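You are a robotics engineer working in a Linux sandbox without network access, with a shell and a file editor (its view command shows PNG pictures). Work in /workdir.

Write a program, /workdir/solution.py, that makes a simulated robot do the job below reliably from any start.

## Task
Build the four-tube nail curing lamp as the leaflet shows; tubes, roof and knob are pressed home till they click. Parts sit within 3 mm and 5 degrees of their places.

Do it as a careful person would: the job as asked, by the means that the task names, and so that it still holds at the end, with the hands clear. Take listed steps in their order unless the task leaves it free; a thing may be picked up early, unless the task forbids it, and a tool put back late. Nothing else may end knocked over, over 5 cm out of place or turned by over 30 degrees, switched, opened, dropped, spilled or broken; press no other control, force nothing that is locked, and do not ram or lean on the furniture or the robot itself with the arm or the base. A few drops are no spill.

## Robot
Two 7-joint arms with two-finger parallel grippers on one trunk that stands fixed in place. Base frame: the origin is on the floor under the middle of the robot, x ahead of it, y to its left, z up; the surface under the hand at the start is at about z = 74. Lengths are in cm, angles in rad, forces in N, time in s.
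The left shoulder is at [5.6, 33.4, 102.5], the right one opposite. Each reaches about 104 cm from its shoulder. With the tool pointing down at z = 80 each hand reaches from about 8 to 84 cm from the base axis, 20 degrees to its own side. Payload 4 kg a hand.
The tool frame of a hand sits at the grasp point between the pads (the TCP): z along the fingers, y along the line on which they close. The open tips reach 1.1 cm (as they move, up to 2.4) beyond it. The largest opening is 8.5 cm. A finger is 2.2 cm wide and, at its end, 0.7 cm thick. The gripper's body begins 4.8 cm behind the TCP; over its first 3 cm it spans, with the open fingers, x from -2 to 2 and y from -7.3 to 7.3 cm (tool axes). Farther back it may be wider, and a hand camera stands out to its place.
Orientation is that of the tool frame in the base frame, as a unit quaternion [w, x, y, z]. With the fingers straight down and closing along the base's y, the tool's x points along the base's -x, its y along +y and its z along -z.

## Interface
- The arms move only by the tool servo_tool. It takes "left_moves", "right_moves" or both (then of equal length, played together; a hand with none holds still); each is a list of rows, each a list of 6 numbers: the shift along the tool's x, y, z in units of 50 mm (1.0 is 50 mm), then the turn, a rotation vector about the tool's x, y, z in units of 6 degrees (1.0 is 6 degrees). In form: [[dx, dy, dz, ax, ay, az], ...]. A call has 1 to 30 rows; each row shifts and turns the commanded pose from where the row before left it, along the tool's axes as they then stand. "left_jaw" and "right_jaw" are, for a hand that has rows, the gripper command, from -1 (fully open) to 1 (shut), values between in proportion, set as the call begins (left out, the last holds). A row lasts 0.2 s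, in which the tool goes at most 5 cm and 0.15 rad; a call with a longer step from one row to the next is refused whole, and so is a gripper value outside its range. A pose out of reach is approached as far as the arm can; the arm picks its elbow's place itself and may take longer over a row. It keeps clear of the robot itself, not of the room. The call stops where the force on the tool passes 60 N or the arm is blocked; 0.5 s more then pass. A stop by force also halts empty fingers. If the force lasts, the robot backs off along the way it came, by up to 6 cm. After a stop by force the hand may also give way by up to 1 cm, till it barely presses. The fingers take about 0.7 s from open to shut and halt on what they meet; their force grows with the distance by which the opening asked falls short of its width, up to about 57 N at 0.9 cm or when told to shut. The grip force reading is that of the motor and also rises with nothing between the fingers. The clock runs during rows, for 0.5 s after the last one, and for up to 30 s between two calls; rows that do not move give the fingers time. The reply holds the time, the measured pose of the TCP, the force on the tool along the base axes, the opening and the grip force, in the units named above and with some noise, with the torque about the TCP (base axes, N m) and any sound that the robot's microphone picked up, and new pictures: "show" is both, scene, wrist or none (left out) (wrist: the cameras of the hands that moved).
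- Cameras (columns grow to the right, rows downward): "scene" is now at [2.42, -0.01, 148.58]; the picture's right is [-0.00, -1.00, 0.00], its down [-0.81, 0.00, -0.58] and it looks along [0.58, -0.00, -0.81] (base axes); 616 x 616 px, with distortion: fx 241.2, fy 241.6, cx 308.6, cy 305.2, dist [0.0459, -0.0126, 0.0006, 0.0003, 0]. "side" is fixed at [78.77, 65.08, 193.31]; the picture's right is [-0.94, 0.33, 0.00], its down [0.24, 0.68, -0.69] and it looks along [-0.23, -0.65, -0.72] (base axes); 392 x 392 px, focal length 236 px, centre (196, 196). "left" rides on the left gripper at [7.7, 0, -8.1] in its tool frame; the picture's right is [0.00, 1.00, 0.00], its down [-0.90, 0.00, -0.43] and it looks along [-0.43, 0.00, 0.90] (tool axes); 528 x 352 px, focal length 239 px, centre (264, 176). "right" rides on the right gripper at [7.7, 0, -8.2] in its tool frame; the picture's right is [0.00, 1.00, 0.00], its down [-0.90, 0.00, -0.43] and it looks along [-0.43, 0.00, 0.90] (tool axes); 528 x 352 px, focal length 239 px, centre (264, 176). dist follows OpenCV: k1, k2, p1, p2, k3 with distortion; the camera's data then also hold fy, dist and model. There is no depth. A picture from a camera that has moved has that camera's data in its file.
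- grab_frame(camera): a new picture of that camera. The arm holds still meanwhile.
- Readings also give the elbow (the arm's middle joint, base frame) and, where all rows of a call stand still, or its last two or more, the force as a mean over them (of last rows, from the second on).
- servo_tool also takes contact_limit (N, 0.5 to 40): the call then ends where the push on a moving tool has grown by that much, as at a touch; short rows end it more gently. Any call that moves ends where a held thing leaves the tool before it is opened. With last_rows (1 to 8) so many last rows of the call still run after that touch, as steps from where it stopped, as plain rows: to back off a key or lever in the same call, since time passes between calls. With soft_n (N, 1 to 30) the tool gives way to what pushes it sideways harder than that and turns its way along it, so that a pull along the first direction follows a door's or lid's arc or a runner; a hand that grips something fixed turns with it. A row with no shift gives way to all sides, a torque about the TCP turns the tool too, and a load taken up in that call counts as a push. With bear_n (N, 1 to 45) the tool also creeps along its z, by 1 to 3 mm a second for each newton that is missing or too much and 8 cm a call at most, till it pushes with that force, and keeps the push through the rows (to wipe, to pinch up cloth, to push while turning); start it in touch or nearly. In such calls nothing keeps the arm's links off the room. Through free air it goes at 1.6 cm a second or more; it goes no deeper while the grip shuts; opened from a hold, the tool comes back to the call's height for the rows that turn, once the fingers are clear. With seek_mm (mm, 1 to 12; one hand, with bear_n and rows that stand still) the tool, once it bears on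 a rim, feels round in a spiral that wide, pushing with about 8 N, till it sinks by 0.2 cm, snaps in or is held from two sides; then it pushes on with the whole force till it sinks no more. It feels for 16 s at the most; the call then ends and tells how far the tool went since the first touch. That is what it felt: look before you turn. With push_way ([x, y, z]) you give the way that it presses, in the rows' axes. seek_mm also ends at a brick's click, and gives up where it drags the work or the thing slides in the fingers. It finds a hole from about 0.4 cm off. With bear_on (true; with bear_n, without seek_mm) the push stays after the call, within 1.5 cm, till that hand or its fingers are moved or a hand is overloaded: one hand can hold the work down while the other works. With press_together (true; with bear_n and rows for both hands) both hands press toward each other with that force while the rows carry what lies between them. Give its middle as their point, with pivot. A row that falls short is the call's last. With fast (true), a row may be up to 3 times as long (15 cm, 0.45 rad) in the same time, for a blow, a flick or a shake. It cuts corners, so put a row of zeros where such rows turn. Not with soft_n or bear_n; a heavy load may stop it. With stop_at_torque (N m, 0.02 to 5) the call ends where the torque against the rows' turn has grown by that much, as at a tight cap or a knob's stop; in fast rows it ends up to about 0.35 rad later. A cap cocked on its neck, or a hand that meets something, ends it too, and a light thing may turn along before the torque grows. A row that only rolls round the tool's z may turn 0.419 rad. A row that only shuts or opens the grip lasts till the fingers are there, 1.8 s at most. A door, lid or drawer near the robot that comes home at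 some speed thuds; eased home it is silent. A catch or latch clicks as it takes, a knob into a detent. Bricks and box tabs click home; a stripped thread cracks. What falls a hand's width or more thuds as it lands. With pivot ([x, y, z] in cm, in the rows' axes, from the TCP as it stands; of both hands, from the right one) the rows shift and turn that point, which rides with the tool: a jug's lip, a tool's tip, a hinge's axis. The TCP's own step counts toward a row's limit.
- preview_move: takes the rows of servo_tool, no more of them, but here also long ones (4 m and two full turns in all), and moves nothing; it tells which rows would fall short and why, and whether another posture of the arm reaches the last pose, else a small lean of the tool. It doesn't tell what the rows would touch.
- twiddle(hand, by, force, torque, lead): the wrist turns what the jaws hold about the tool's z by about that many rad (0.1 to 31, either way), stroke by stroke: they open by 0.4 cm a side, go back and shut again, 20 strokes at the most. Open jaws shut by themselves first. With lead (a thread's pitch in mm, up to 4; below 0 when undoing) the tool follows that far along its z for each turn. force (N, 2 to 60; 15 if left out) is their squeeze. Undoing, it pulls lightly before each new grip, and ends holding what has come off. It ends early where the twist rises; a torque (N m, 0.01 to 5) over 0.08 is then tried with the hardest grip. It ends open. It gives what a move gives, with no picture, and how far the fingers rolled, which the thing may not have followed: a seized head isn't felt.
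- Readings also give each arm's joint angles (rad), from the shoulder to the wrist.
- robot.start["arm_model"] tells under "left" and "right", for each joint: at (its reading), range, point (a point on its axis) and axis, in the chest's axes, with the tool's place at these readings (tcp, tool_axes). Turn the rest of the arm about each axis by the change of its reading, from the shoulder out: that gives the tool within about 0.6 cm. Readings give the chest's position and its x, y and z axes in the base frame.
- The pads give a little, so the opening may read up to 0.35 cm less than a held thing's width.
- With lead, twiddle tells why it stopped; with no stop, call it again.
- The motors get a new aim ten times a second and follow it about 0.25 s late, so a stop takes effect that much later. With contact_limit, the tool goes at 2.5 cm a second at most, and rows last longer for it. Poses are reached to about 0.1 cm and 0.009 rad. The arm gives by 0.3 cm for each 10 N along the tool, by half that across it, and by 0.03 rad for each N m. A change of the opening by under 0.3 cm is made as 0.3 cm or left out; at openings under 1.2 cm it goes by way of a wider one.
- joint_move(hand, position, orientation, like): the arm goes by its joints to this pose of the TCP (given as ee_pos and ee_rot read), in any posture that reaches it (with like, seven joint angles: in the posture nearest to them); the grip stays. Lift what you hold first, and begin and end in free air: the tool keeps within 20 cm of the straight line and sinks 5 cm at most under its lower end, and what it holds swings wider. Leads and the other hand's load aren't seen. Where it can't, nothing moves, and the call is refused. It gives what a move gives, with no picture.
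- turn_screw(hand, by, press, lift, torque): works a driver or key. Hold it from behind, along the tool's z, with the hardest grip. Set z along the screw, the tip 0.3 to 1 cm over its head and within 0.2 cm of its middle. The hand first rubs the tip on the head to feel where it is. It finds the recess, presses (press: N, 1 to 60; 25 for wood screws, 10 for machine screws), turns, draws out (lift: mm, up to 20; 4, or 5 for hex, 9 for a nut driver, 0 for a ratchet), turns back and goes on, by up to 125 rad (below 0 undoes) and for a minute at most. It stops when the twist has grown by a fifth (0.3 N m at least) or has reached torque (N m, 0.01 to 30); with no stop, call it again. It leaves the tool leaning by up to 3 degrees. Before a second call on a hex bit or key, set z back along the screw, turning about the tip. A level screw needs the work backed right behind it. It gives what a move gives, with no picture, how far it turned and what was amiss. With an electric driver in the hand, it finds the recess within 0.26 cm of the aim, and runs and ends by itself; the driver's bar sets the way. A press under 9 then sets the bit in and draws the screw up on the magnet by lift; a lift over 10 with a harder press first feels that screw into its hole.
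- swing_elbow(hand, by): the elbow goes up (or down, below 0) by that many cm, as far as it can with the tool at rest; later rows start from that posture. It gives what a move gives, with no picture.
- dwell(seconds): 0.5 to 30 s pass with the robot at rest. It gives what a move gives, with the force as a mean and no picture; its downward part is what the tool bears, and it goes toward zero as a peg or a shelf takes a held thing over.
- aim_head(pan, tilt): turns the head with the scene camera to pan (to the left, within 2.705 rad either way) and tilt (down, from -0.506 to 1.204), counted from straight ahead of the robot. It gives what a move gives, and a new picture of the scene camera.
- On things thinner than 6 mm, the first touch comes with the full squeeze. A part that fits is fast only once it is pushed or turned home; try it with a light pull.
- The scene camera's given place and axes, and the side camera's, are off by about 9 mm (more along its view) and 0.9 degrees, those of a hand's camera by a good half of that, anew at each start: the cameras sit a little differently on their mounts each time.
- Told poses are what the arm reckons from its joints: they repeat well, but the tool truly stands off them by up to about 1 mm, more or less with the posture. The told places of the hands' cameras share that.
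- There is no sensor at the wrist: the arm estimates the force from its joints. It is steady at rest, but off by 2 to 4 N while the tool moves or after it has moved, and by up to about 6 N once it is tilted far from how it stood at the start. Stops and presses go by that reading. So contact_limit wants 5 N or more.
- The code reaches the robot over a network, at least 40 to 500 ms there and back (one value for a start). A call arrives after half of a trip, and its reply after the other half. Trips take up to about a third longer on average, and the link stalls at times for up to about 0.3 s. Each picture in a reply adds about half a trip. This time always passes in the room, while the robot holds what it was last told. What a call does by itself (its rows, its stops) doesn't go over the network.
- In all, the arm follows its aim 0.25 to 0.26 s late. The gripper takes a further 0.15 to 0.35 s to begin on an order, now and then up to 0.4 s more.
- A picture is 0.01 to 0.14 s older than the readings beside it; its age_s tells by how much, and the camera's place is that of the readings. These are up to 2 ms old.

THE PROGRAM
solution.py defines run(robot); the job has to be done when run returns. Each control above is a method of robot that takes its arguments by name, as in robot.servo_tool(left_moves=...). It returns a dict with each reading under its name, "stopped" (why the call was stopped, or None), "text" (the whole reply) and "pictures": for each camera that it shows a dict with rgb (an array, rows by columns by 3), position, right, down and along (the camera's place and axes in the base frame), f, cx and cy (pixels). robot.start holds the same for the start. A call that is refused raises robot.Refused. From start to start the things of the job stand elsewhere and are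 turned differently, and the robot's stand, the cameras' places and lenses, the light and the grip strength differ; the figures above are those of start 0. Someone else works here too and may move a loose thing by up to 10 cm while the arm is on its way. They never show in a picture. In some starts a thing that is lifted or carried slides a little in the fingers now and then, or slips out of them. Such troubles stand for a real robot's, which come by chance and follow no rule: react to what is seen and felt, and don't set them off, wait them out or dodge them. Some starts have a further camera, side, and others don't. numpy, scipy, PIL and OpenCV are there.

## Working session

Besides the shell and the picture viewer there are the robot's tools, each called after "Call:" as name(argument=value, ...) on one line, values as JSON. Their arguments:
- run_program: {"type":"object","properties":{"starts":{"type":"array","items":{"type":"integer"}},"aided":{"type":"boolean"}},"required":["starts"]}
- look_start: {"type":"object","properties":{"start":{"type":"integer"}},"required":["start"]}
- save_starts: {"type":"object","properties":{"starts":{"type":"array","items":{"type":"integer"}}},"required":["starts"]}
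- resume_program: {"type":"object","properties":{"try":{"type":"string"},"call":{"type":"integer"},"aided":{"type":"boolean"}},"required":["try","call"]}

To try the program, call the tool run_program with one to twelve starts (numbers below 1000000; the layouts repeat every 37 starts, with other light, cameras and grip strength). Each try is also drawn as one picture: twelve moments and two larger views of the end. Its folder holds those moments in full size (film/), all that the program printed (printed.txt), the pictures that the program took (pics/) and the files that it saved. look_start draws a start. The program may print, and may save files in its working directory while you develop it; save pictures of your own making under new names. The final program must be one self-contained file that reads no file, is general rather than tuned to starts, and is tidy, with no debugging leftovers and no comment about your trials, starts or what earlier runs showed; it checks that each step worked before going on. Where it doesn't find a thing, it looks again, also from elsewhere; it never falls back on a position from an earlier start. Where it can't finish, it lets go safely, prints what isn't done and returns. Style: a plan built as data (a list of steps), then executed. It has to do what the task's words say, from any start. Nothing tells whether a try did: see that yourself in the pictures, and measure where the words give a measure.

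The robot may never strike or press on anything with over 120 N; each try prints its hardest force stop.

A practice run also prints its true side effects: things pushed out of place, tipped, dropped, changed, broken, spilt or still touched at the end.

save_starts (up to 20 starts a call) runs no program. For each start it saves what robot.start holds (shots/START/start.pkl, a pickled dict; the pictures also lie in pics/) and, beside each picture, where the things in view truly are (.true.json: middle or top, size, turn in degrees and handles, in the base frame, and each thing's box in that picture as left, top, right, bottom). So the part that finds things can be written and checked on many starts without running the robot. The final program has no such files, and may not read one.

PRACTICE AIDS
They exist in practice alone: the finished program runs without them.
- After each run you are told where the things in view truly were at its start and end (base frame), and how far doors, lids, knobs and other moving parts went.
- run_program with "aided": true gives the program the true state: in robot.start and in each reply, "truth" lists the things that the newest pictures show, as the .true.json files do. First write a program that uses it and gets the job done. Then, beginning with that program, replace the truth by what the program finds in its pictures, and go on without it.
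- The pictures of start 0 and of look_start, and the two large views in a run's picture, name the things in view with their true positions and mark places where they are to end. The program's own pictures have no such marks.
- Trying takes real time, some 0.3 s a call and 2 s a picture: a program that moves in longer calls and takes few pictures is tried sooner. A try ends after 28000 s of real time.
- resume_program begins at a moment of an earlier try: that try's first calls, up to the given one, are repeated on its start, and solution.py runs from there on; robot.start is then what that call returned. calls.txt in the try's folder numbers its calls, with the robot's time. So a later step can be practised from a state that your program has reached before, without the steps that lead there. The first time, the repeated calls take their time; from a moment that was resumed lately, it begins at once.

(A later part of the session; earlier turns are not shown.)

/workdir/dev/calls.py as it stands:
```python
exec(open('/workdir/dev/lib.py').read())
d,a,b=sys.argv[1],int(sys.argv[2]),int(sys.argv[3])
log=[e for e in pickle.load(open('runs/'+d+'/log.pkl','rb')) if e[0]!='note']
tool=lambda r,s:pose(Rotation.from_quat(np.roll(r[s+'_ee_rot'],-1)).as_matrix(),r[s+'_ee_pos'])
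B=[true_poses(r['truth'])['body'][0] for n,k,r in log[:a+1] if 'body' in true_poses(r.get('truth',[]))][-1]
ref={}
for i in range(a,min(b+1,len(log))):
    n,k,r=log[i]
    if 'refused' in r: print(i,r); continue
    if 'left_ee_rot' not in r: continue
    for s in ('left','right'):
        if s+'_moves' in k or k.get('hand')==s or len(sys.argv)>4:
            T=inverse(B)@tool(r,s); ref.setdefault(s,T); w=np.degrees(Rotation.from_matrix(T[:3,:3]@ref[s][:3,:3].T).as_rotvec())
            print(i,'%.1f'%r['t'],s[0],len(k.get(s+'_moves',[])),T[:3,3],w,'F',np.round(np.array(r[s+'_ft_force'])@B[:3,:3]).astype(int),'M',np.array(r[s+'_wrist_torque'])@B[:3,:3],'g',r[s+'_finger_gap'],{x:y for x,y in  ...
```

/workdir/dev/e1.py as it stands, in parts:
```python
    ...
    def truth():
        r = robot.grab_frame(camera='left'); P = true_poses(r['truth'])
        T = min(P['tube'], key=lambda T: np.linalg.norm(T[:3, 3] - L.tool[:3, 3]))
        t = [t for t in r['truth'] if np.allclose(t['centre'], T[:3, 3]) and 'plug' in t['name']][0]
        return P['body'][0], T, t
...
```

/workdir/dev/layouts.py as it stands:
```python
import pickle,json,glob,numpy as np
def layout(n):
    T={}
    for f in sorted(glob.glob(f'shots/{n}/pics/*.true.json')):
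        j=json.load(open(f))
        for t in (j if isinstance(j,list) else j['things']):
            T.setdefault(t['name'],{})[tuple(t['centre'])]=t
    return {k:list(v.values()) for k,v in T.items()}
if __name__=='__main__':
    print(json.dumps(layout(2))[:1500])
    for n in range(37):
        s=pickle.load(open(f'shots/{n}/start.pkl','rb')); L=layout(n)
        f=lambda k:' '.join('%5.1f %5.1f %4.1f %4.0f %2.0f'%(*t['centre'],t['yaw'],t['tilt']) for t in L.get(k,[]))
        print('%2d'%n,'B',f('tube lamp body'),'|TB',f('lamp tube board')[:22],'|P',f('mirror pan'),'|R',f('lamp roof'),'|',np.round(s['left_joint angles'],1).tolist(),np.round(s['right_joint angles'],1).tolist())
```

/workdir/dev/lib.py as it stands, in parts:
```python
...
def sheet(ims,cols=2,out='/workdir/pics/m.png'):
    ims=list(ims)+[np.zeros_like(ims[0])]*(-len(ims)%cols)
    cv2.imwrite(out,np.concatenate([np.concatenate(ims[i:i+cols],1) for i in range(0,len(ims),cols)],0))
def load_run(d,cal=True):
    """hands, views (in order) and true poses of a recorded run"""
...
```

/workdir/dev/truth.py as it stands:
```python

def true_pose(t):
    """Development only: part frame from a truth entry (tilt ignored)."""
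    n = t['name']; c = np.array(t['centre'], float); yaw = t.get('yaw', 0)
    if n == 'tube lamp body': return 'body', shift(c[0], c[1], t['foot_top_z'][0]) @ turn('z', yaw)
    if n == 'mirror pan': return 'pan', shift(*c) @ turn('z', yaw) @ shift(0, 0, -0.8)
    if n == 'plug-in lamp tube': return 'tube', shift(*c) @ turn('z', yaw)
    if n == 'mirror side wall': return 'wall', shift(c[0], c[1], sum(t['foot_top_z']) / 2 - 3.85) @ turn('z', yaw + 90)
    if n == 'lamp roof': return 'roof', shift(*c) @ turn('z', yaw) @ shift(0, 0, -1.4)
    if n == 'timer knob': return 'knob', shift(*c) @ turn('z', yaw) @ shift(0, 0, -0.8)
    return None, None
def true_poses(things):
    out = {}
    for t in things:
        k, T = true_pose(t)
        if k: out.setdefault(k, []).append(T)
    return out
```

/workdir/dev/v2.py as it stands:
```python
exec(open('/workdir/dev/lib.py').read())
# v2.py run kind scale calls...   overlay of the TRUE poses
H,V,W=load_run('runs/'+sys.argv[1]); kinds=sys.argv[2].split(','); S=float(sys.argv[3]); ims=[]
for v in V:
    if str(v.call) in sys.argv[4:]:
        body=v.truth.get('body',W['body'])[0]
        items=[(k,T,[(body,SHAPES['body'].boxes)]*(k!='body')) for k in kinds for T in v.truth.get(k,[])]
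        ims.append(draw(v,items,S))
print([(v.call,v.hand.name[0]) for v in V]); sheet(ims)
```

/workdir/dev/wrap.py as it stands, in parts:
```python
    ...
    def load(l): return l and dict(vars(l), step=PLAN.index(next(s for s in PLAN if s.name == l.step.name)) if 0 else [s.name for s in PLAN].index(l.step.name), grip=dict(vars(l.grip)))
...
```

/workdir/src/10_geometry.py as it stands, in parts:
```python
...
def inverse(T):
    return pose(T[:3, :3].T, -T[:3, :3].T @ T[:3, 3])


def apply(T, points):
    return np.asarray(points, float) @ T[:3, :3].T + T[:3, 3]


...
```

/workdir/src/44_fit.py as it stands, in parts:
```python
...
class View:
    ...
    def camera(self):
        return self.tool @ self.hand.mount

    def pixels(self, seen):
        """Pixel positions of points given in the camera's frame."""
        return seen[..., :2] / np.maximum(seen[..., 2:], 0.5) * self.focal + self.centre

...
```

Call:
run_program(starts=[4,14], aided=true)

```text
start 4: the program ran to its end; ended at 671 s after 356 calls; force stops 1, the hardest at 60 N; side effects: none; picture: runs/023_start4/film.png
truly, at the start (base frame, cm): tube lamp body middle [55.0, -13.0, 79.1], turned -90.0 degrees; mirror pan middle [43.8, -41.6, 76.1], turned -172.0 degrees; mirror side wall middle [66.0, 21.0, 78.6], turned -90.0 degrees; mirror side wall middle [71.0, 21.0, 78.6], turned -90.0 degrees; plug-in lamp tube middle [53.7, 27.0, 75.8], turned -90.0 degrees; plug-in lamp tube middle [53.7, 21.5, 75.8], turned -90.0 degrees; plug-in lamp tube middle [53.7, 16.0, 75.8], turned -90.0 degrees; plug-in lamp tube middle [53.7, 10.5, 75.8], turned -90.0 degrees; lamp roof middle [63.9, -42.9, 76.2], turned -85.0 degrees; timer knob middle [68.5, 7.5, 75.6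], turned -90.0 degrees; lamp tube board middle [58.5, 16.5, 75.2], turned -90.0 degrees; lamp cover board middle [56.7, -43.5, 74.7], turned -85.0 degrees
truly, at the end (base frame, cm): tube lamp body middle [57.2, -13.7, 79.1], turned -91.0 degrees; mirror pan middle [55.2, -13.6, 75.9], turned -90.0 degrees; mirror side wall middle [54.7, -2.5, 78.9], turned 179.0 degrees; mirror side wall middle [54.4, -24.9, 78.9], turned 179.0 degrees; plug-in lamp tube middle [55.7, -5.6, 79.2], turned -91.0 degrees; plug-in lamp tube middle [55.5, -21.8, 79.2], turned -91.0 degrees; plug-in lamp tube middle [55.7, -11.0, 81.2], turned -91.0 degrees; plug-in lamp tube middle [55.6, -16.4, 81.2], turned -91.0 degrees; lamp roof middle [55.1, -13.7, 83.4], turned -91.0 degrees; timer knob middle [64.9, -20.8, 84.0], turned -108.0 degrees; lamp cover board middle [56.7, -43.5, 74.7], turned -85.0 degrees; purple towel middle [58.4, -71.7, 76.2], its own corners [[58.4, -64.2, 74.3], [46.9, -73.8, 74.9], [68.4, -78.3, 74.3], [55.9, -64.5, 79.7]], 29% lying open
roof: it is not where it was seen
The lamp is built.

start 14: the program ran to its end; ended at 731 s after 350 calls; force stops 0; side effects: none; picture: runs/023_start14/film.png
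truly, at the start (base frame, cm): tube lamp body middle [49.4, -7.6, 79.1], turned -174.0 degrees; mirror pan middle [47.3, -36.5, 76.3], turned 76.0 degrees; mirror side wall middle [65.6, 26.0, 78.6], turned -88.0 degrees; mirror side wall middle [70.6, 26.2, 78.6], turned -88.0 degrees; plug-in lamp tube middle [53.1, 31.5, 75.8], turned -88.0 degrees; plug-in lamp tube middle [53.3, 26.0, 75.8], turned -88.0 degrees; plug-in lamp tube middle [53.5, 20.5, 75.8], turned -88.0 degrees; plug-in lamp tube middle [53.8, 15.1, 75.8], turned -88.0 degrees; lamp roof middle [66.1, -34.9, 76.2], turned -89.0 degrees; timer knob middle [68.6, 12.6, 75.6], turned -88.0 degrees; lamp cover board middle [58.9, -35.0, 74.7], turned -89.0 degrees; lamp tube board middle [58.3, 21.2, 75.2], turned -88.0 degrees; tube lamp leaflet middle [89.3, -4.3, 87.3], turned -103.0 degrees
truly, at the end (base frame, cm): tube lamp body middle [50.2, -9.5, 79.1], turned -176.0 degrees; mirror pan middle [50.0, -7.4, 75.9], turned -175.0 degrees; mirror side wall middle [38.9, -7.7, 78.9], turned -86.0 degrees; mirror side wall middle [61.2, -6.0, 78.9], turned -86.0 degrees; plug-in lamp tube middle [58.2, -7.3, 79.2], turned -176.0 degrees; plug-in lamp tube middle [42.0, -8.5, 79.2], turned -176.0 degrees; plug-in lamp tube middle [52.8, -7.7, 81.2], turned -176.0 degrees; plug-in lamp tube middle [47.4, -8.1, 81.2], turned -176.0 degrees; lamp roof middle [50.1, -7.4, 83.4], turned 4.0 degrees; timer knob middle [43.8, -17.7, 84.0], turned -130.0 degrees; lamp cover board middle [58.9, -35.0, 74.7], turned -89.0 degrees; purple towel middle [58.4, -66.7, 76.2], its own corners [[58.4, -59.2, 74.3], [46.9, -68.8, 74.9], [68.4, -73.3, 74.3], [55.9, -59.5, 79.7]], 29% lying open; lamp tube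 board middle [58.3, 21.2, 75.2], turned -88.0 degrees
The lamp is built.
```

```bash
cd /workdir && ls runs/023_start4; cat runs/023_start4/printed.txt | head; tail -3 runs/023_start4/calls.txt | cut -c1-300; grep -v -e route -e 'relate body' -e 'track body' -e recognise -e released runs/023_start4/out.txt | cut -c1-170
```

```text
calls.txt
film
film.png
log.pkl
out.txt
pics
printed.txt
snaps.pkl
solution.py
roof: it is not where it was seen
The lamp is built.
354 660.7 s servo_tool
355 665.8 s joint_move
356 671.1 s joint_move
  0   0.0 ===== mirror pan 
 24  59.9 part pan [ 43.75 -41.54  75.22] h-172.1 t3.5 ERR [ 0.04 -0.06 -0.08] -0.1 tilt 3.5/4
 35  81.8   kept pan sup 0.69 n215 ERR [ 0.10  0.02  0.03] 0.0 tilt 0.4/0
 35  81.8   slid pan sup 0.78 n211 [ 0.13 -0.00 -0.08][ 0.31  0.05 -0.09] ERR [-0.00  0.01  0.06] -0.1 tilt 0.3/0
 35  81.8   relate pan sup 0.74 n215 [ 0.00 -0.01  0.02][-0.14  0.01  0.06] ERR [ 0.00  0.00  0.08] -0.0 tilt 0.5/0
 38  86.1   kept pan sup 0.79 n191 ERR [-0.02  0.01 -0.00] 0.1 tilt 0.4/0
 38  86.1   slid pan sup 0.79 n191 [ 0.03 -0.00 -0.00][-0.14  0.26  0.00] ERR [-0.04  0.01 -0.00] 0.1 tilt 0.4/0
 38  86.1   relate pan sup 0.78 n190 [-0.01  0.00  0.01][ 0.08  0.14  0.02] ERR [-0.01  0.01 -0.00] 0.1 tilt 0.3/0
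 40  89.9 pan down [-0.02 -0.54  0.11] [-0.30 -0.40 -0.80] 
 42  92.3 pan in [ 0.02 -0.00  0.10] [-1.80 -0.80 -1.80] 
 48 100.3   relate pan sup 0.75 n405 [ 0.00 -0.01  0.04][-0.21 -0.07  0.02] ERR [-0.15 -0.01  0.07] 0.3 tilt 0.5/0
 48 100.3 inspect pan sup 0.75 n405 [-0.14 -0.04  0.11][-0.51  0.02  0.19] ERR [-0.15 -0.01  0.07] 0.3 tilt 0.5/0
 48 100.3 ===== lower left tube 
 56 117.2 part tube [ 53.81  27.04  75.73] h-90.2 t0.1 ERR [-0.04  0.11 -0.07] -0.2 tilt 0.1/0
 66 135.1   kept tube sup 0.69 n207 ERR [ 0.03  0.08 -0.08] -0.0 tilt 0.3/0
 66 135.1   slid tube sup 0.74 n203 [ 0.10  0.00 -0.12][ 0.02 -0.21  0.08] ERR [ 0.03 -0.05 -0.04] -0.0 tilt 0.4/0
 66 135.1   relate tube sup 0.73 n203 [ 0.00  0.00 -0.00][ 0.02  0.00 -0.03] ERR [ 0.03 -0.04 -0.04] -0.1 tilt 0.4/0
 69 140.2   kept tube sup 0.76 n187 ERR [-0.04 -0.09  0.02] 0.1 tilt 0.3/0
 69 140.2   slid tube sup 0.75 n187 [-0.01  0.00 -0.04][ 0.01  0.05  0.05] ERR [-0.04 -0.10  0.07] 0.0 tilt 0.3/0
 69 140.2   relate tube sup 0.78 n187 [-0.00  0.00  0.02][-0.11  0.01 -0.02] ERR [-0.04 -0.09  0.03] 0.1 tilt 0.2/0
 74 153.2 brace [-3.60  2.10  0.10] [ 0.17 -0.02 -0.04][-0.12  0.24 -0.24] 
 77 157.1 offer [ 0.00  0.00  0.00] [ 0.04 -0.11  0.09] [ -2.82 -11.20   4.90] False 
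 78 159.2 press 20 [ 0.03  0.43  0.10] [ -4.33 -18.49   6.50] True 
 87 170.8   relate tube sup 0.86 n94 [ 0.00 -0.07  0.08][-0.15  0.07  0.05] ERR [-0.03 -0.10  0.10] -0.7 tilt 0.4/0
 87 170.8 inspect tube sup 0.86 n94 [ 0.03 -0.20  0.20][-0.35  0.12 -0.06] ERR [-0.03 -0.10  0.10] -0.7 tilt 0.4/0
 87 170.8 ===== lower right tube 
 94 183.7 part tube [ 53.82  21.51  75.73] h-90.1 t0.1 ERR [-0.01  0.12 -0.07] -0.1 tilt 0.1/0
105 203.1   kept tube sup 0.72 n190 ERR [-0.05  0.06 -0.10] 0.4 tilt 0.1/0
105 203.1   slid tube sup 0.79 n186 [ 0.12 -0.00 -0.10][-0.02 -0.13 -0.02] ERR [-0.05 -0.08 -0.07] 0.4 tilt 0.3/0
105 203.1   relate tube sup 0.79 n185 [ 0.00  0.00  0.02][-0.18  0.01  0.02] ERR [-0.05 -0.08 -0.05] 0.4 tilt 0.1/0
108 207.6   kept tube sup 0.81 n173 ERR [-0.02 -0.07 -0.07] 0.4 tilt 0.3/0
108 207.6   slid tube sup 0.81 n166 [ 0.03 -0.00 -0.04][-0.01 -0.35  0.02] ERR [-0.02 -0.11 -0.06] 0.4 tilt 0.5/0
108 207.6   relate tube sup 0.82 n173 [-0.00 -0.00  0.00][ 0.02  0.02 -0.02] ERR [-0.02 -0.07 -0.05] 0.4 tilt 0.2/0
113 221.1 brace [-3.39  3.21 -0.20] [ 0.17 -0.02  0.01][-0.12  0.08 -0.26] 
116 225.1 offer [ 0.00  0.00  0.00] [ 0.05 -0.12  0.08] [ -6.29 -12.07   3.80] False 
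117 227.1 press 20 [ 0.28  0.33  0.09] [ -6.93 -17.89   5.30] True 
126 238.5   relate tube sup 0.88 n92 [ 0.00 -0.10  0.11][-0.18 -0.01 -0.04] ERR [-0.00 -0.29  0.22] 0.0 tilt 0.4/0
126 238.5 inspect tube sup 0.88 n92 [ 0.01 -0.31  0.26][-0.44 -0.05 -0.16] ERR [-0.00 -0.29  0.22] 0.0 tilt 0.4/0
126 238.5 inspect failed it sits beside its place 
126 238.5 ===== upper left tube 
133 251.9 part tube [ 53.77  16.03  75.74] h-89.9 t0.2 ERR [-0.03  0.07 -0.06] 0.1 tilt 0.2/0
143 270.1   kept tube sup 0.75 n197 ERR [-0.07  0.05  0.01] -0.0 tilt 0.5/0
143 270.1   slid tube sup 0.76 n197 [ 0.04  0.01 -0.10][ 0.03  0.42  0.11] ERR [-0.07 -0.02  0.05] -0.0 tilt 0.3/0
143 270.1   relate tube sup 0.74 n195 [-0.02 -0.00  0.05][-0.38 -0.00 -0.07] ERR [-0.07  0.06 -0.02] 0.0 tilt 0.3/0
146 274.2   kept tube sup 0.71 n181 ERR [-0.08 -0.01  0.00] 0.2 tilt 0.3/0
146 274.2   slid tube sup 0.70 n180 [-0.01  0.00 -0.12][ 0.02 -0.23  0.09] ERR [-0.09 -0.05  0.11] 0.1 tilt 0.3/0
146 274.2   relate tube sup 0.69 n181 [ 0.00  0.00 -0.01][ 0.17  0.00  0.00] ERR [-0.08 -0.01  0.00] 0.2 tilt 0.3/0
151 286.8 brace [-1.39 -0.52 -2.20] [-0.01 -0.03 -0.01][-0.02  0.13 -0.08] 
154 290.7 offer [ 0.00  0.00  0.00] [-0.00 -0.11  0.01] [ -2.06 -11.13   4.10] False 
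155 292.7 press 20 [ 0.07  0.38 -0.01] [ -4.27 -19.05   5.80] True 
164 304.4   relate tube sup 0.90 n91 [ 0.00 -0.08  0.10][-0.33  0.02 -0.01] ERR [-0.04 -0.17  0.17] -0.4 tilt 0.8/0
164 304.4 inspect tube sup 0.90 n91 [ 0.02 -0.25  0.25][-0.76  0.05 -0.11] ERR [-0.04 -0.17  0.17] -0.4 tilt 0.8/0
164 304.4 inspect failed it sits beside its place 
164 304.4 ===== upper right tube 
171 316.4 part tube [ 53.76  10.52  75.77] h-89.9 t0.1 ERR [-0.02  0.06 -0.03] 0.1 tilt 0.1/0
181 335.0   kept tube sup 0.76 n195 ERR [-0.01 -0.03 -0.02] -0.2 tilt 0.2/0
181 335.0   slid tube sup 0.80 n193 [ 0.04  0.00 -0.08][-0.01 -0.27 -0.02] ERR [-0.01 -0.09  0.01] -0.2 tilt 0.4/0
181 335.0   relate tube sup 0.79 n195 [ 0.00 -0.00 -0.00][ 0.07 -0.01  0.04] ERR [-0.01 -0.02 -0.02] -0.2 tilt 0.2/0
184 339.6   kept tube sup 0.74 n178 ERR [-0.07 -0.04 -0.06] -0.2 tilt 0.3/0
184 339.6   slid tube sup 0.74 n178 [ 0.01 -0.00  0.01][-0.00 -0.06  0.03] ERR [-0.07 -0.05 -0.07] -0.2 tilt 0.3/0
184 339.6   relate tube sup 0.73 n178 [-0.00 -0.00 -0.00][-0.03  0.01 -0.04] ERR [-0.07 -0.04 -0.05] -0.2 tilt 0.2/0
189 352.5 brace [-4.40 -0.20 -0.30] [ 0.04  0.00 -0.11][ 0.15 -0.05 -0.15] 
192 356.4 offer [ 0.00  0.00  0.00] [ 0.07 -0.07  0.05] [ -1.46 -10.54   3.10] False 
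193 358.4 press 20 [ 0.22  0.33  0.10] [ -4.07 -19.00   7.00] False 
194 360.5 press 28 [ 0.41  1.01  0.11] [ -5.99 -26.74   7.10] True 
203 372.3 inspect failed the lamp's body is not where it was seen 
203 372.3 ===== left wall 
209 392.0 part wall [ 65.99  20.98  74.72] h-0.2 t0.3 ERR [-0.01 -0.02 -0.08] -0.2 tilt 0.3/0
221 414.1   kept wall sup 0.75 n276 ERR [-0.04  0.02 -0.08] 0.5 tilt 0.3/0
221 414.1   slid wall sup 0.80 n278 [ 0.07  0.01 -0.11][-0.03 -0.24  0.01] ERR [-0.04  0.01  0.02] 0.5 tilt 0.3/0
221 414.1   relate wall sup 0.82 n279 [ 0.00 -0.01  0.01][-0.17 -0.00 -0.00] ERR [-0.04 -0.00  0.03] 0.5 tilt 0.5/0
224 419.2   kept wall sup 0.67 n246 ERR [ 0.02  0.05  0.08] -0.1 tilt 0.1/0
224 419.2   slid wall sup 0.75 n247 [-0.01  0.01  0.03][-0.01  0.61  0.08] ERR [ 0.02  0.10  0.06] -0.1 tilt 0.5/0
224 419.2   relate wall sup 0.70 n247 [ 0.00 -0.05  0.02][-0.36 -0.01 -0.02] ERR [ 0.02  0.04  0.08] -0.1 tilt 0.2/0
227 424.9 poke [ 0.00  0.00  0.00] [ 0.04  0.09  0.05] [-0.28 -1.60  3.30]  False 
234 433.1   relate wall sup 0.80 n265 [ 0.00 -0.09  0.04][-0.02 -0.02 -0.08] ERR [ 0.04 -0.07  0.05] -0.2 tilt 0.2/0
234 433.1 inspect wall sup 0.80 n265 [ 0.04  0.03  0.05][ 0.16  0.12 -0.44] ERR [ 0.04 -0.07  0.05] -0.2 tilt 0.2/0
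234 433.1 ===== right wall 
239 443.4 part wall [ 71.00  20.96  74.72] h-0.1 t0.2 ERR [ 0.00 -0.04 -0.08] -0.1 tilt 0.2/0
250 463.9   kept wall sup 0.78 n239 ERR [ 0.03 -0.06 -0.05] 0.2 tilt 0.3/0
250 463.9   slid wall sup 0.81 n238 [ 0.05  0.02 -0.09][-0.04 -0.19  0.09] ERR [ 0.04 -0.05  0.04] 0.2 tilt 0.4/0
250 463.9   relate wall sup 0.78 n242 [ 0.01 -0.02  0.01][-0.13 -0.00 -0.09] ERR [ 0.03 -0.07 -0.06] 0.2 tilt 0.3/0
253 468.6   kept wall sup 0.64 n223 ERR [ 0.00 -0.07 -0.05] 0.3 tilt 0.3/0
253 468.6   slid wall sup 0.63 n221 [ 0.03  0.00 -0.04][-0.02  0.12  0.02] ERR [ 0.01 -0.04 -0.00] 0.3 tilt 0.2/0
253 468.6   relate wall sup 0.62 n222 [ 0.00 -0.02  0.00][-0.14 -0.01 -0.04] ERR [ 0.00 -0.09 -0.05] 0.3 tilt 0.4/0
256 474.3 poke [ 0.00  0.00  0.00] [-0.02 -0.00  0.07] [-0.80 -0.31  5.10]  False 
263 482.5   relate wall sup 0.81 n274 [-0.03 -0.01  0.04][-0.06  0.15  0.06] ERR [ 0.03 -0.06  0.02] 0.3 tilt 0.3/0
263 482.5 inspect wall sup 0.81 n274 [-0.02 -0.03  0.16][ 0.14 -0.25  0.01] ERR [ 0.03 -0.06  0.02] 0.3 tilt 0.3/0
263 482.5 ===== roof 
270 503.9 TROUBLE it is not where it was seen 
285 547.2 part roof [ 58.35 -40.97  74.55] h92.9 t3.1 ERR [-0.07  0.05 -0.15] -0.1 tilt 3.1/3
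295 565.1   kept roof sup 0.83 n214 ERR [-0.04  0.05 -0.09] -0.1 tilt 0.7/1
295 565.1   slid roof sup 0.88 n214 [ 0.03 -0.01 -0.08][ 0.04  0.06 -0.06] ERR [-0.06  0.04 -0.04] -0.1 tilt 0.5/1
295 565.1   relate roof sup 0.88 n216 [-0.03 -0.00  0.00][ 0.01 -0.06 -0.00] ERR [-0.08  0.04 -0.03] -0.1 tilt 0.5/1
298 568.9   kept roof sup 0.90 n215 ERR [-0.02  0.01 -0.10] 0.4 tilt 0.2/0
298 568.9   slid roof sup 0.90 n215 [ 0.01  0.00 -0.02][-0.02 -0.03  0.04] ERR [-0.03  0.01 -0.09] 0.4 tilt 0.2/0
298 568.9   relate roof sup 0.90 n215 [-0.00  0.00  0.00][ 0.01  0.05 -0.04] ERR [-0.02  0.00 -0.10] 0.4 tilt 0.2/0
300 572.2 poke [ 0.00  0.00  0.00] [ 0.12  0.06  0.63] [-2.30  0.08  1.90]  False 
303 575.9 poke [ 0.00 -0.20  0.00] [ 0.09 -0.17  0.57] [-2.20 -0.12  4.10]  False 
306 579.6 poke [ 0.00  0.20  0.00] [ 0.10  0.19  0.55] [-1.88 -2.52  5.00]  False 
309 582.9 poke [-0.30  0.00  0.00] [-0.18  0.27  1.05] [ 2.63 -3.07 19.30]  False 
313 588.7 poke [ 0.30  0.00  0.00] [ 0.33 -0.02  0.17] [-1.39 -0.81  1.00] STOP the force on the tool cha False 
314 590.7 press 20 [ 0.32  0.05  0.16] [-0.66 -3.61 17.90] False 
315 592.8 press 28 [ 0.30  0.03  0.07] [-0.76 -4.31 25.60] True 
322 601.6   relate roof sup 0.89 n320 [ 0.04  0.00 -0.02][ 0.09  0.00  0.02] ERR [ 0.07  0.02 -0.08] 0.3 tilt 0.3/0
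322 601.6 inspect roof sup 0.89 n320 [ 1.00  0.02 -0.08][ 0.12 -0.31 -0.25] ERR [ 0.07  0.02 -0.08] 0.3 tilt 0.3/0
322 601.6 inspect failed it sits beside its place 
322 601.6 ===== timer knob 
329 620.2 part knob [ 68.49   7.49  74.81] h-0.0 t0.0 ERR [ 0.01 -0.01  0.01] 90.0 tilt 0.0/0
338 637.6   kept knob sup 0.81 n59 ERR [ 0.01  0.02 -0.02] 14.8 tilt 0.3/0
338 637.6   slid knob sup 0.85 n59 [-0.07  0.00  0.05][ 0.00  0.53 -0.00] ERR [-0.00  0.07 -0.06] 14.8 tilt 0.8/0
338 637.6   relate knob sup 0.81 n59 [-0.00  0.01  0.00][ 0.04  0.00  0.00] ERR [ 0.01  0.02 -0.02] 14.8 tilt 0.3/0
341 640.9   kept knob sup 0.78 n59 ERR [-0.03  0.04 -0.03] 15.3 tilt 0.2/0
341 640.9   slid knob sup 0.81 n58 [-0.08 -0.00  0.05][ 0.01  0.80 -0.00] ERR [-0.05  0.10 -0.07] 15.3 tilt 1.0/0
341 640.9   relate knob sup 0.78 n59 [-0.00  0.01  0.00][ 0.03 -0.00  0.00] ERR [-0.03  0.04 -0.03] 15.3 tilt 0.2/0
344 646.0 poke [ 0.00  0.00  0.00] [-0.00  0.10  0.40] [-0.69 -0.61 -2.40] STOP the force on the tool cha False 
345 648.0 press 20 [ 0.01  0.19  0.15] [-0.24 -4.40 19.80] False 
346 650.1 press 28 [ 0.01  0.21  0.13] [ 0.41 -8.30 28.10] False 
347 652.1 press 36 [ 0.01  0.21 -0.13] [  0.93 -10.19  36.50] True 
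354 660.7   relate knob sup 0.85 n95 [ 0.00  0.02 -0.05][ 0.01 -0.13 -0.00] ERR [ 0.05  0.10 -0.04] 17.4 tilt 0.3/0
354 660.7 inspect knob sup 0.85 n95 [ 0.02  0.15 -0.04][-0.06 -0.27  0.01] ERR [ 0.05  0.10 -0.04] 17.4 tilt 0.3/0
```

```bash
cd /workdir && grep -e 'body' runs/023_start4/out.txt | awk '$1>190' | cut -c1-100; python - <<'EOF'
import pickle
log=[e for e in pickle.load(open('/workdir/runs/023_start4/log.pkl','rb')) if e[0]!='note' and 'refused' not in e[2]]
for i,(n,k,r) in enumerate(log):
    if r.get('stopped') and 'as much as' not in r['stopped']: print(i,n,r['stopped'],r.get('heard'))
    if r.get('heard'): print(i,r['heard'])
EOF
python dev/calls.py 023_start4 189 197 all | cut -c1-140
```

```text
203 372.3 track body sup 0.42 n211 ERR [-0.26 -0.02 -0.07] -0.8
203 372.3 inspect failed the lamp's body is not where it was seen 
221 414.1 track body sup 0.62 n264 ERR [-0.03 -0.09 -0.03] -0.0
221 414.1   relate body sup 0.75 n232 ERR [-0.02 -0.10 -0.02] 0.1
224 419.2   relate body sup 0.74 n164 ERR [-0.02 -0.12 -0.01] 0.1
234 433.1 track body sup 0.60 n265 ERR [-0.06 -0.14  0.01] 0.2
234 433.1   relate body sup 0.69 n268 ERR [-0.06 -0.15  0.00] 0.2
250 463.9 track body sup 0.83 n412 ERR [-0.03 -0.10 -0.06] 0.3
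250 463.9   relate body sup 0.85 n393 ERR [-0.02 -0.10 -0.09] 0.2
253 468.6   relate body sup 0.79 n391 ERR [-0.05 -0.14 -0.12] 0.3
263 482.5 track body sup 0.71 n590 ERR [-0.00 -0.08 -0.14] 0.3
263 482.5   relate body sup 0.72 n568 ERR [-0.01 -0.09 -0.14] 0.2
295 565.1 track body sup 0.70 n127 ERR [-0.37 -0.01 -0.01] 0.6
295 565.1   relate body sup 0.65 n142 ERR [-0.38 -0.01 -0.01] 0.5
298 568.9   relate body sup 0.70 n146 ERR [-0.38 -0.02 -0.01] 0.4
322 601.6 track body sup 0.59 n259 ERR [-0.92 -0.01  0.00] 0.6
322 601.6   relate body sup 0.54 n294 ERR [-0.92 -0.01 -0.00] 0.6
338 637.6 track body sup 0.87 n216 ERR [ 0.02 -0.03  0.01] 0.3
338 637.6   relate body sup 0.91 n214 ERR [ 0.03 -0.04  0.00] 0.3
341 640.9   relate body sup 0.87 n176 ERR [ 0.04 -0.06 -0.00] 0.3
354 660.7 track body sup 0.81 n210 ERR [ 0.08 -0.04 -0.00] 0.4
354 660.7   relate body sup 0.90 n210 ERR [ 0.08 -0.05 -0.00] 0.4
78 snap
117 snap
155 snap
194 snap
307 servo_tool stopped in row 1 (right hand): the force on the tool passed its limit at 60 N (the readings are from after the stop); the commanded pose is now the measured one None
315 snap
347 snap
189 352.5 l 0 [ 2.71  0.29  8.90] [ 0.00  0.00  0.00] F [ 0 -2  1] M [ 0.08 -0.14 -0.14] g 3.2   
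189 352.5 r 7 [  3.17  11.61   9.79] [ 0.00  0.00  0.00] F [-4  0  0] M [ 0.01 -0.62 -0.05] g 0.0   
190 353.3 l 1 [ 2.70  0.63  8.88] [-0.11 -0.11 -0.03] F [ 0 -2  1] M [ 0.10 -0.09 -0.14] g 3.2   
190 353.3 r 0 [  3.16  11.60   9.75] [ 0.00  0.00  0.00] F [-4  0  0] M [ 0.02 -0.62 -0.05] g 0.0   
191 354.4 l 2 [ 2.65  1.21  8.85] [-0.11 -0.00 -0.00] F [ 1 -2  2] M [ 0.10 -0.05 -0.06] g 3.2   
191 354.4 r 0 [  3.16  11.60   9.76] [ 0.00  0.00  0.00] F [-4  0  0] M [ 0.01 -0.62 -0.06] g 0.0   
192 356.4 l 7 [ 2.77  2.51  8.91] [-0.36  0.11  0.02] F [ -2 -11   3] M [ 0.05 -0.07  0.06] g 3.2 {'bear_n': 12}  
192 356.4 r 0 [  3.16  11.61   9.78] [ 0.00  0.00  0.00] F [-4  1 -1] M [-0.11 -0.57  0.00] g 0.0 {'bear_n': 12}  
193 358.4 l 7 [ 2.92  2.92  8.92] [-0.81  0.22  0.05] F [ -4 -19   7] M [-0.07 -0.15  0.00] g 3.2 {'bear_n': 20}  
193 358.4 r 0 [  3.26  11.99   9.89] [ 0.52 -0.08 -0.27] F [-2  7 -1] M [ 0.14 -0.33 -0.06] g 0.0 {'bear_n': 20}  
194 360.5 l 7 [ 3.13  3.61  8.92] [-1.06  0.27 -0.18] F [ -6 -27   7] M [-0.08 -0.32  0.09] g 3.2 {'bear_n': 28}  snap
194 360.5 r 0 [  3.48  12.50  10.02] [ 1.05 -0.17 -0.54] F [-3 15  1] M [ 0.03 -0.66 -0.08] g 0.0 {'bear_n': 28}  snap
195 361.5 l 2 [ 3.10  3.49  8.92] [-0.95  0.24 -0.06] F [  0 -13   4] M [-0.25 -0.07  0.20] g 3.2   
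195 361.5 r 0 [  3.48  12.40   9.98] [ 0.94 -0.17 -0.51] F [-2 12  0] M [ 0.13 -0.49 -0.17] g 0.0   
196 363.0 l 0 [ 3.09  3.62  8.91] [-0.83  0.22  0.05] F [  3 -10   2] M [-0.32  0.01  0.25] g 3.2   
196 363.0 r 4 [  3.15  13.05   9.71] [ 0.00  0.00  0.00] F [-2 -2  1] M [-0.02 -0.52 -0.14] g 0.0   
197 364.4 l 0 [ 3.09  3.65  8.91] [-0.81  0.19  0.16] F [  1 -11   3] M [-0.10 -0.16  0.21] g 3.2   
197 364.4 r 4 [  3.13  13.05  15.77] [ 0.14 -0.12  0.07] F [-3  1  0] M [-0.35 -0.51  0.05] g 0.0   
```

```bash
cd /workdir && python dev/v2.py 023_start4 body 1.3 294 295 321 322 >/dev/null
```

```text
(no output)
```

View /workdir/pics/m.png

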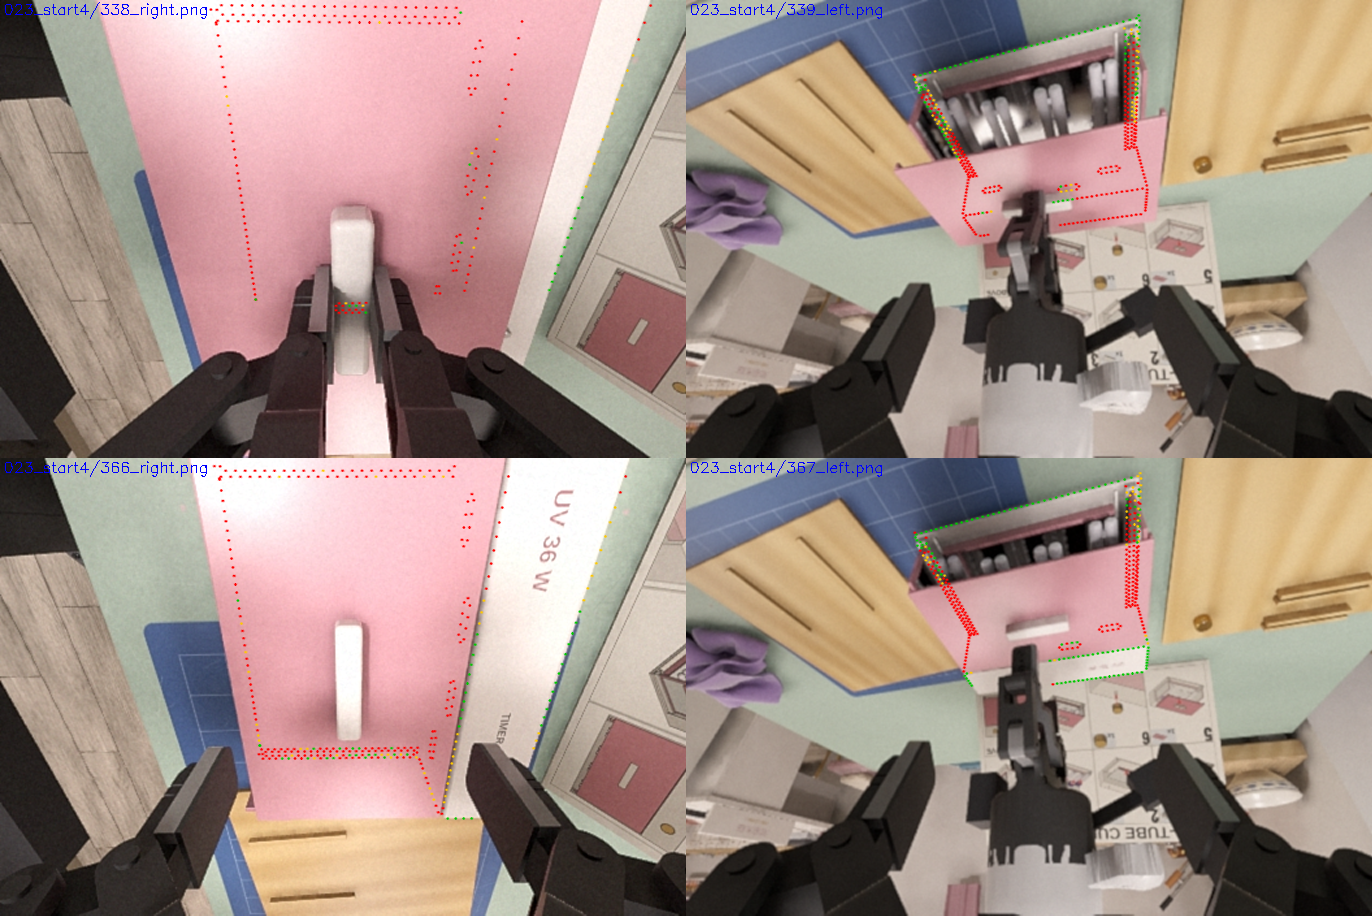

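```bash
cd /workdir && python dev/calls.py 023_start4 298 316 | cut -c1-150; python - <<'EOF'
exec(open('/workdir/dev/lib.py').read())
H,V,W=load_run('runs/023_start4'); ims=[]
for v in V:
    if v.call>=325 and v.truth.get('knob'):
        c=v.pixels(apply(inverse(v.camera)@v.truth['knob'][0],(0,0,.8))); d=np.linalg.norm(v.camera[:3,3]-v.truth['knob'][0][:3,3]); w=2.6*239/d; S=150/w
        ims.append(cv2.warpAffine(v.raw[...,::-1].copy(),np.array([[S,0,S*(w-c[0])],[0,S,S*(w-c[1])]]),(300,300),flags=cv2.INTER_CUBIC))
sheet(ims,4)
EOF
```

```text
298 568.9 l 1 [ -3.33 -15.27  31.02] [ 0.00  0.00  0.00] F [-1  0  1] M [-0.09 -0.10 -0.26] g 8.5   
299 570.6 r 3 [-0.37 -2.09 12.94] [ 0.00  0.00  0.00] F [ 0  0 -2] M [-0.17 -0.23  0.01] g 1.4   
300 572.2 r 5 [-0.26 -2.06 12.30] [ 0.17 -0.81 -0.16] F [-2  0  2] M [-0.29 -1.20  0.09] g 1.4   
301 573.2 r 2 [-0.39 -2.10 12.83] [ 0.08  0.08  0.00] F [-2  0 -2] M [-0.15 -0.47 -0.03] g 1.4   
302 574.2 r 2 [-0.32 -2.31 12.80] [ 0.16  0.00 -0.00] F [-2  0  0] M [-0.15 -0.53 -0.06] g 1.4   
303 575.9 r 5 [-0.31 -2.29 12.24] [ 0.09 -1.05 -0.00] F [-2  0  4] M [-0.32 -1.11 -0.03] g 1.4   
304 576.9 r 2 [-0.33 -2.35 12.69] [-0.00  0.16 -0.00] F [-3  0 -2] M [-0.17 -0.45 -0.09] g 1.4   
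305 578.0 r 2 [-0.35 -1.96 12.72] [ 0.00  0.00  0.00] F [-3 -1 -1] M [-0.01 -0.53  0.05] g 1.4   
306 579.6 r 5 [-0.31 -1.93 12.22] [ 0.09 -1.05 -0.00] F [-2 -3  5] M [-0.06 -1.22  0.20] g 1.4   
307 580.3 r 3 [-0.43 -1.81 12.71] [ 0.58 -0.72  0.00] F [-3  1  4] M [-0.04 -0.16  0.18] g 1.4  stopped in row 1 (right hand): the force on the tool p
308 581.3 r 2 [-0.55 -1.89 12.73] [ 0.74 -0.72 -0.32] F [ 1  1  5] M [-0.01 -0.16 -0.01] g 1.4   
309 582.9 r 5 [-0.56 -1.89 12.72] [ 0.82 -0.64 -0.32] F [ 3 -3 19] M [-0.01 -0.01  0.05] g 1.4   
310 584.3 r 4 [-0.61 -2.16 12.73] [ 0.01 -1.13 -0.16] F [-1  1 -2] M [-0.32 -0.19 -0.05] g 1.4   
311 585.6 r 3 [-0.04 -2.08 12.80] [ 0.09 -1.05 -0.16] F [-3  1 -2] M [-0.46 -0.47 -0.10] g 1.4   
312 587.2 r 5 [-0.06 -2.12 12.00] [-0.07 -0.89 -0.16] F [-2  1  0] M [-0.29 -0.28 -0.04] g 1.4   
313 588.7 r 6 [-0.04 -2.11 11.84] [-0.32 -0.65 -0.16] F [-1 -1  1] M [-0.00 -0.30  0.00] g 1.4 {'contact_limit': 6} stopped in row 4 (right hand): the
314 590.7 r 7 [-0.06 -2.05 11.83] [-0.07 -0.73  0.00] F [-1 -4 18] M [-0.34 -0.37  0.04] g 1.4 {'bear_n': 20}  
315 592.8 r 7 [-0.08 -2.09 11.74] [ 0.25 -0.73 -0.00] F [-1 -4 26] M [-0.46 -0.44  0.11] g 1.4 {'bear_n': 28}  snap
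316 593.8 r 2 [-0.08 -2.10 11.74] [ 0.25 -0.73 -0.16] F [-3  0 12] M [-0.28 -0.41 -0.01] g 1.4   
```

View /workdir/pics/m.png

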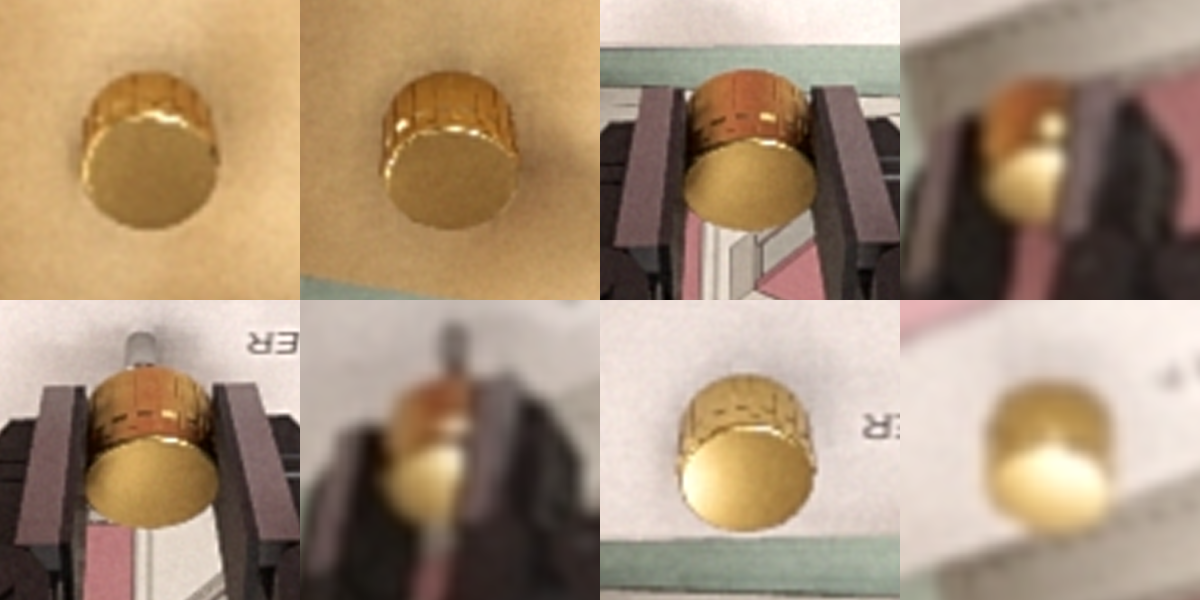

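```bash
cd /workdir && cat > dev/creep.py <<'EOF'
exec(open('/workdir/dev/lib.py').read())
for d in sys.argv[1:]:
    log=[e for e in pickle.load(open('runs/'+d+'/log.pkl','rb')) if e[0]!='note' and 'refused' not in e[2]]
    acc=[]; out=[]
    for i,(n,k,r) in enumerate(log):
        P=true_poses(r.get('truth',[]))
        if 'pan' in P and 'body' in P:
            e=(inverse(P['body'][0])@P['pan'][0])[:3,3]-(0,-1.7,1.1)
            if np.abs(e).max()<0.8 and e[2]<0.2: acc.append((e[:2],P['body'][0][:2,3]))
        if (r.get('heard') or i==len(log)-1) and acc: out.append('%s@%s'%(acc[-1][0],acc[-1][1])); acc=[]
    print(d,' | '.join(out))
EOF
python dev/creep.py 023_start4 023_start14; grep -e offer -e press -e poke -e TROUBLE -e inspect -e body runs/023_start14/out.txt | grep -v 'relate body' | cut -c1-150
```

```text
023_start4 [-0.04 -0.00]@[ 55.30 -13.00] | [ 0.03  0.00]@[ 55.60 -13.20] | [ 0.03 -0.10]@[ 56.10 -13.30] | [-0.07 -0.20]@[ 57.10 -13.80] | [-0.07 -0.30]@[ 57.20 -13.70] | [-0.17 -0.30]@[ 57.20 -13.80] | [-0.07 -0.30]@[ 57.20 -13.70]
023_start14 [ 0.07 -0.11]@[49.90 -8.10] | [ 0.04 -0.11]@[49.90 -8.30] | [-0.00 -0.30]@[50.20 -8.80] | [ 0.06 -0.31]@[50.20 -9.50] | [ 0.05 -0.41]@[50.20 -9.50] | [ 0.05 -0.41]@[50.20 -9.50] | [ 0.05 -0.41]@[50.20 -9.50]
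 34  81.0 track body sup 0.87 n322 ERR [ 0.05  0.04 -0.04] 0.4
 47  97.8 track body sup 0.78 n595 ERR [ 0.01  0.03 -0.02] 0.5
 47  97.8 inspect pan sup 0.83 n359 [ 0.15 -0.03  0.04][-0.25 -0.02 -0.12] ERR [ 0.13  0.01  0.02] 0.4 tilt 0.2/0
 65 150.3 track body sup 0.85 n418 ERR [ 0.06 -0.05 -0.03] 0.6
 76 168.9 offer [ 0.00  0.00  0.00] [-0.03 -0.19  0.10] [ -0.08 -10.26   2.80] False 
 77 170.9 press 20 [-0.11  0.18  0.12] [  2.64 -18.12   4.30] False 
 78 172.9 press 28 [-0.32  0.84  0.21] [  3.33 -26.05   7.10] True 
 87 184.5 track body sup 0.80 n307 ERR [ 0.02 -0.02 -0.04] 0.1
 87 184.5 inspect tube sup 0.95 n95 [ 0.00 -0.20  0.21][-0.31  0.06 -0.17] ERR [ 0.06 -0.22  0.16] -0.2 tilt 0.3/0
106 239.7 track body sup 0.79 n483 ERR [-0.02  0.02 -0.07] -0.2
118 266.2 offer [ 0.00  0.00  0.00] [-0.03 -0.09  0.04] [ 1.32 -8.91  2.50] False 
119 268.1 press 20 [ 0.04  0.29  0.10] [  1.03 -19.31   5.10] True 
128 278.9 track body sup 0.72 n214 ERR [ 0.03  0.05 -0.08] -0.4
128 278.9 inspect tube sup 0.94 n86 [-0.02 -0.15  0.08][ 0.34 -0.12 -0.22] ERR [ 0.01 -0.09 -0.00] -0.7 tilt 0.4/0
148 337.7 track body sup 0.84 n467 ERR [ 0.02  0.06 -0.09] -0.4
159 357.8 offer [ 0.00  0.00  0.00] [-0.01 -0.18  0.06] [  1.33 -10.84   0.60] False 
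160 359.8 press 20 [-0.12  0.11  0.09] [  2.29 -18.85   3.30] False 
161 361.8 press 28 [-0.24  0.51  0.18] [  4.52 -28.56   8.50] True 
170 373.4 track body sup 0.74 n209 ERR [ 0.02  0.05 -0.10] -0.7
170 373.4 inspect tube sup 0.98 n90 [ 0.05 -0.21  0.18][-0.36 -0.13  0.18] ERR [ 0.06 -0.16  0.08] -0.6 tilt 0.4/0
188 429.0 track body sup 0.80 n448 ERR [ 0.05  0.01 -0.06] -0.5
200 456.0 offer [ 0.00  0.00  0.00] [-0.04 -0.17  0.04] [ 0.74 -9.16  0.20] False 
201 458.0 press 20 [-0.03  0.17  0.06] [  2.63 -19.10   3.10] False 
202 459.9 press 28 [-0.08  0.53  0.09] [  4.23 -27.21   7.40] True 
211 470.9 track body sup 0.65 n188 ERR [-0.02 -0.32 -0.06] -0.1
211 470.9 inspect tube sup 0.96 n90 [ 0.05  0.10  0.19][-0.03  0.04  0.07] ERR [ 0.03 -0.17  0.12] 0.0 tilt 0.0/0
228 507.4 track body sup 0.80 n311 ERR [ 0.05 -0.07 -0.09] 0.1
234 518.4 poke [ 0.00  0.00  0.00] [ 0.01 -0.03  0.07] [-1.34 -1.91  1.90]  False 
241 526.4 track body sup 0.67 n417 ERR [ 0.05 -0.02 -0.09] 0.2
241 526.4 inspect wall sup 0.78 n298 [ 0.09 -0.05  0.10][-0.03  0.05  0.54] ERR [ 0.17  0.01  0.02] 0.8 tilt 0.1/0
260 577.4 track body sup 0.86 n380 ERR [-0.03 -0.09 -0.09] 0.1
266 587.7 poke [ 0.00  0.00  0.00] [-0.01  0.07  0.12] [ 1.65 -2.12  2.60]  False 
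273 595.7 track body sup 0.75 n481 ERR [-0.07 -0.04 -0.12] 0.1
273 595.7 inspect wall sup 0.79 n386 [ 0.08 -0.04  0.15][ 0.18 -0.14  0.03] ERR [ 0.05 -0.09  0.03] 0.1 tilt 0.2/0
289 631.0 track body sup 0.79 n137 ERR [-0.24  0.06 -0.13] 0.1
294 637.6 poke [ 0.00  0.00  0.00] [ 0.12  0.03  0.66] [ 0.08  1.10  5.50]  False 
297 641.2 poke [ 0.00 -0.20  0.00] [ 0.15 -0.23  0.54] [ 0.05  0.70  5.30]  False 
300 644.7 poke [ 0.00  0.20  0.00] [ 0.02  0.05  0.58] [ 1.43 -2.31  6.40]  False 
303 648.4 poke [-0.30  0.00  0.00] [-0.21 -0.03  0.47] [ 0.28 -0.32  6.10]  False 
307 653.2 poke [ 0.30  0.00  0.00] [ 0.27 -0.07  0.22] [ 2.35 -0.77  5.70]  False 
308 655.2 press 20 [ 0.25 -0.11  0.20] [  5.50   1.20  18.40] False 
309 657.2 press 28 [ 0.33 -0.12  0.11] [  7.75   1.74  25.70] True 
316 665.6 track body sup 0.52 n337 ERR [ 0.07 -0.05 -0.06] 0.3
316 665.6 inspect failed the lamp's body is not where it was seen 
332 701.3 track body sup 0.76 n306 ERR [-0.03 -0.00 -0.14] 0.1
338 710.2 poke [ 0.00  0.00  0.00] [-0.04  0.04  0.26] [ 0.03 -2.41  1.70] STOP the force on the tool cha False 
339 712.2 press 20 [-0.02  0.05  0.10] [ 2.94 -7.83 20.30] True 
346 720.7 track body sup 0.77 n320 ERR [-0.04 -0.00 -0.11] 0.1
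346 720.7 inspect knob sup 0.89 n95 [ 0.01 -0.03  0.05][ 0.58  0.18 -0.02] ERR [ 0.01 -0.01 -0.06] -45.9 tilt 0.6/0
```

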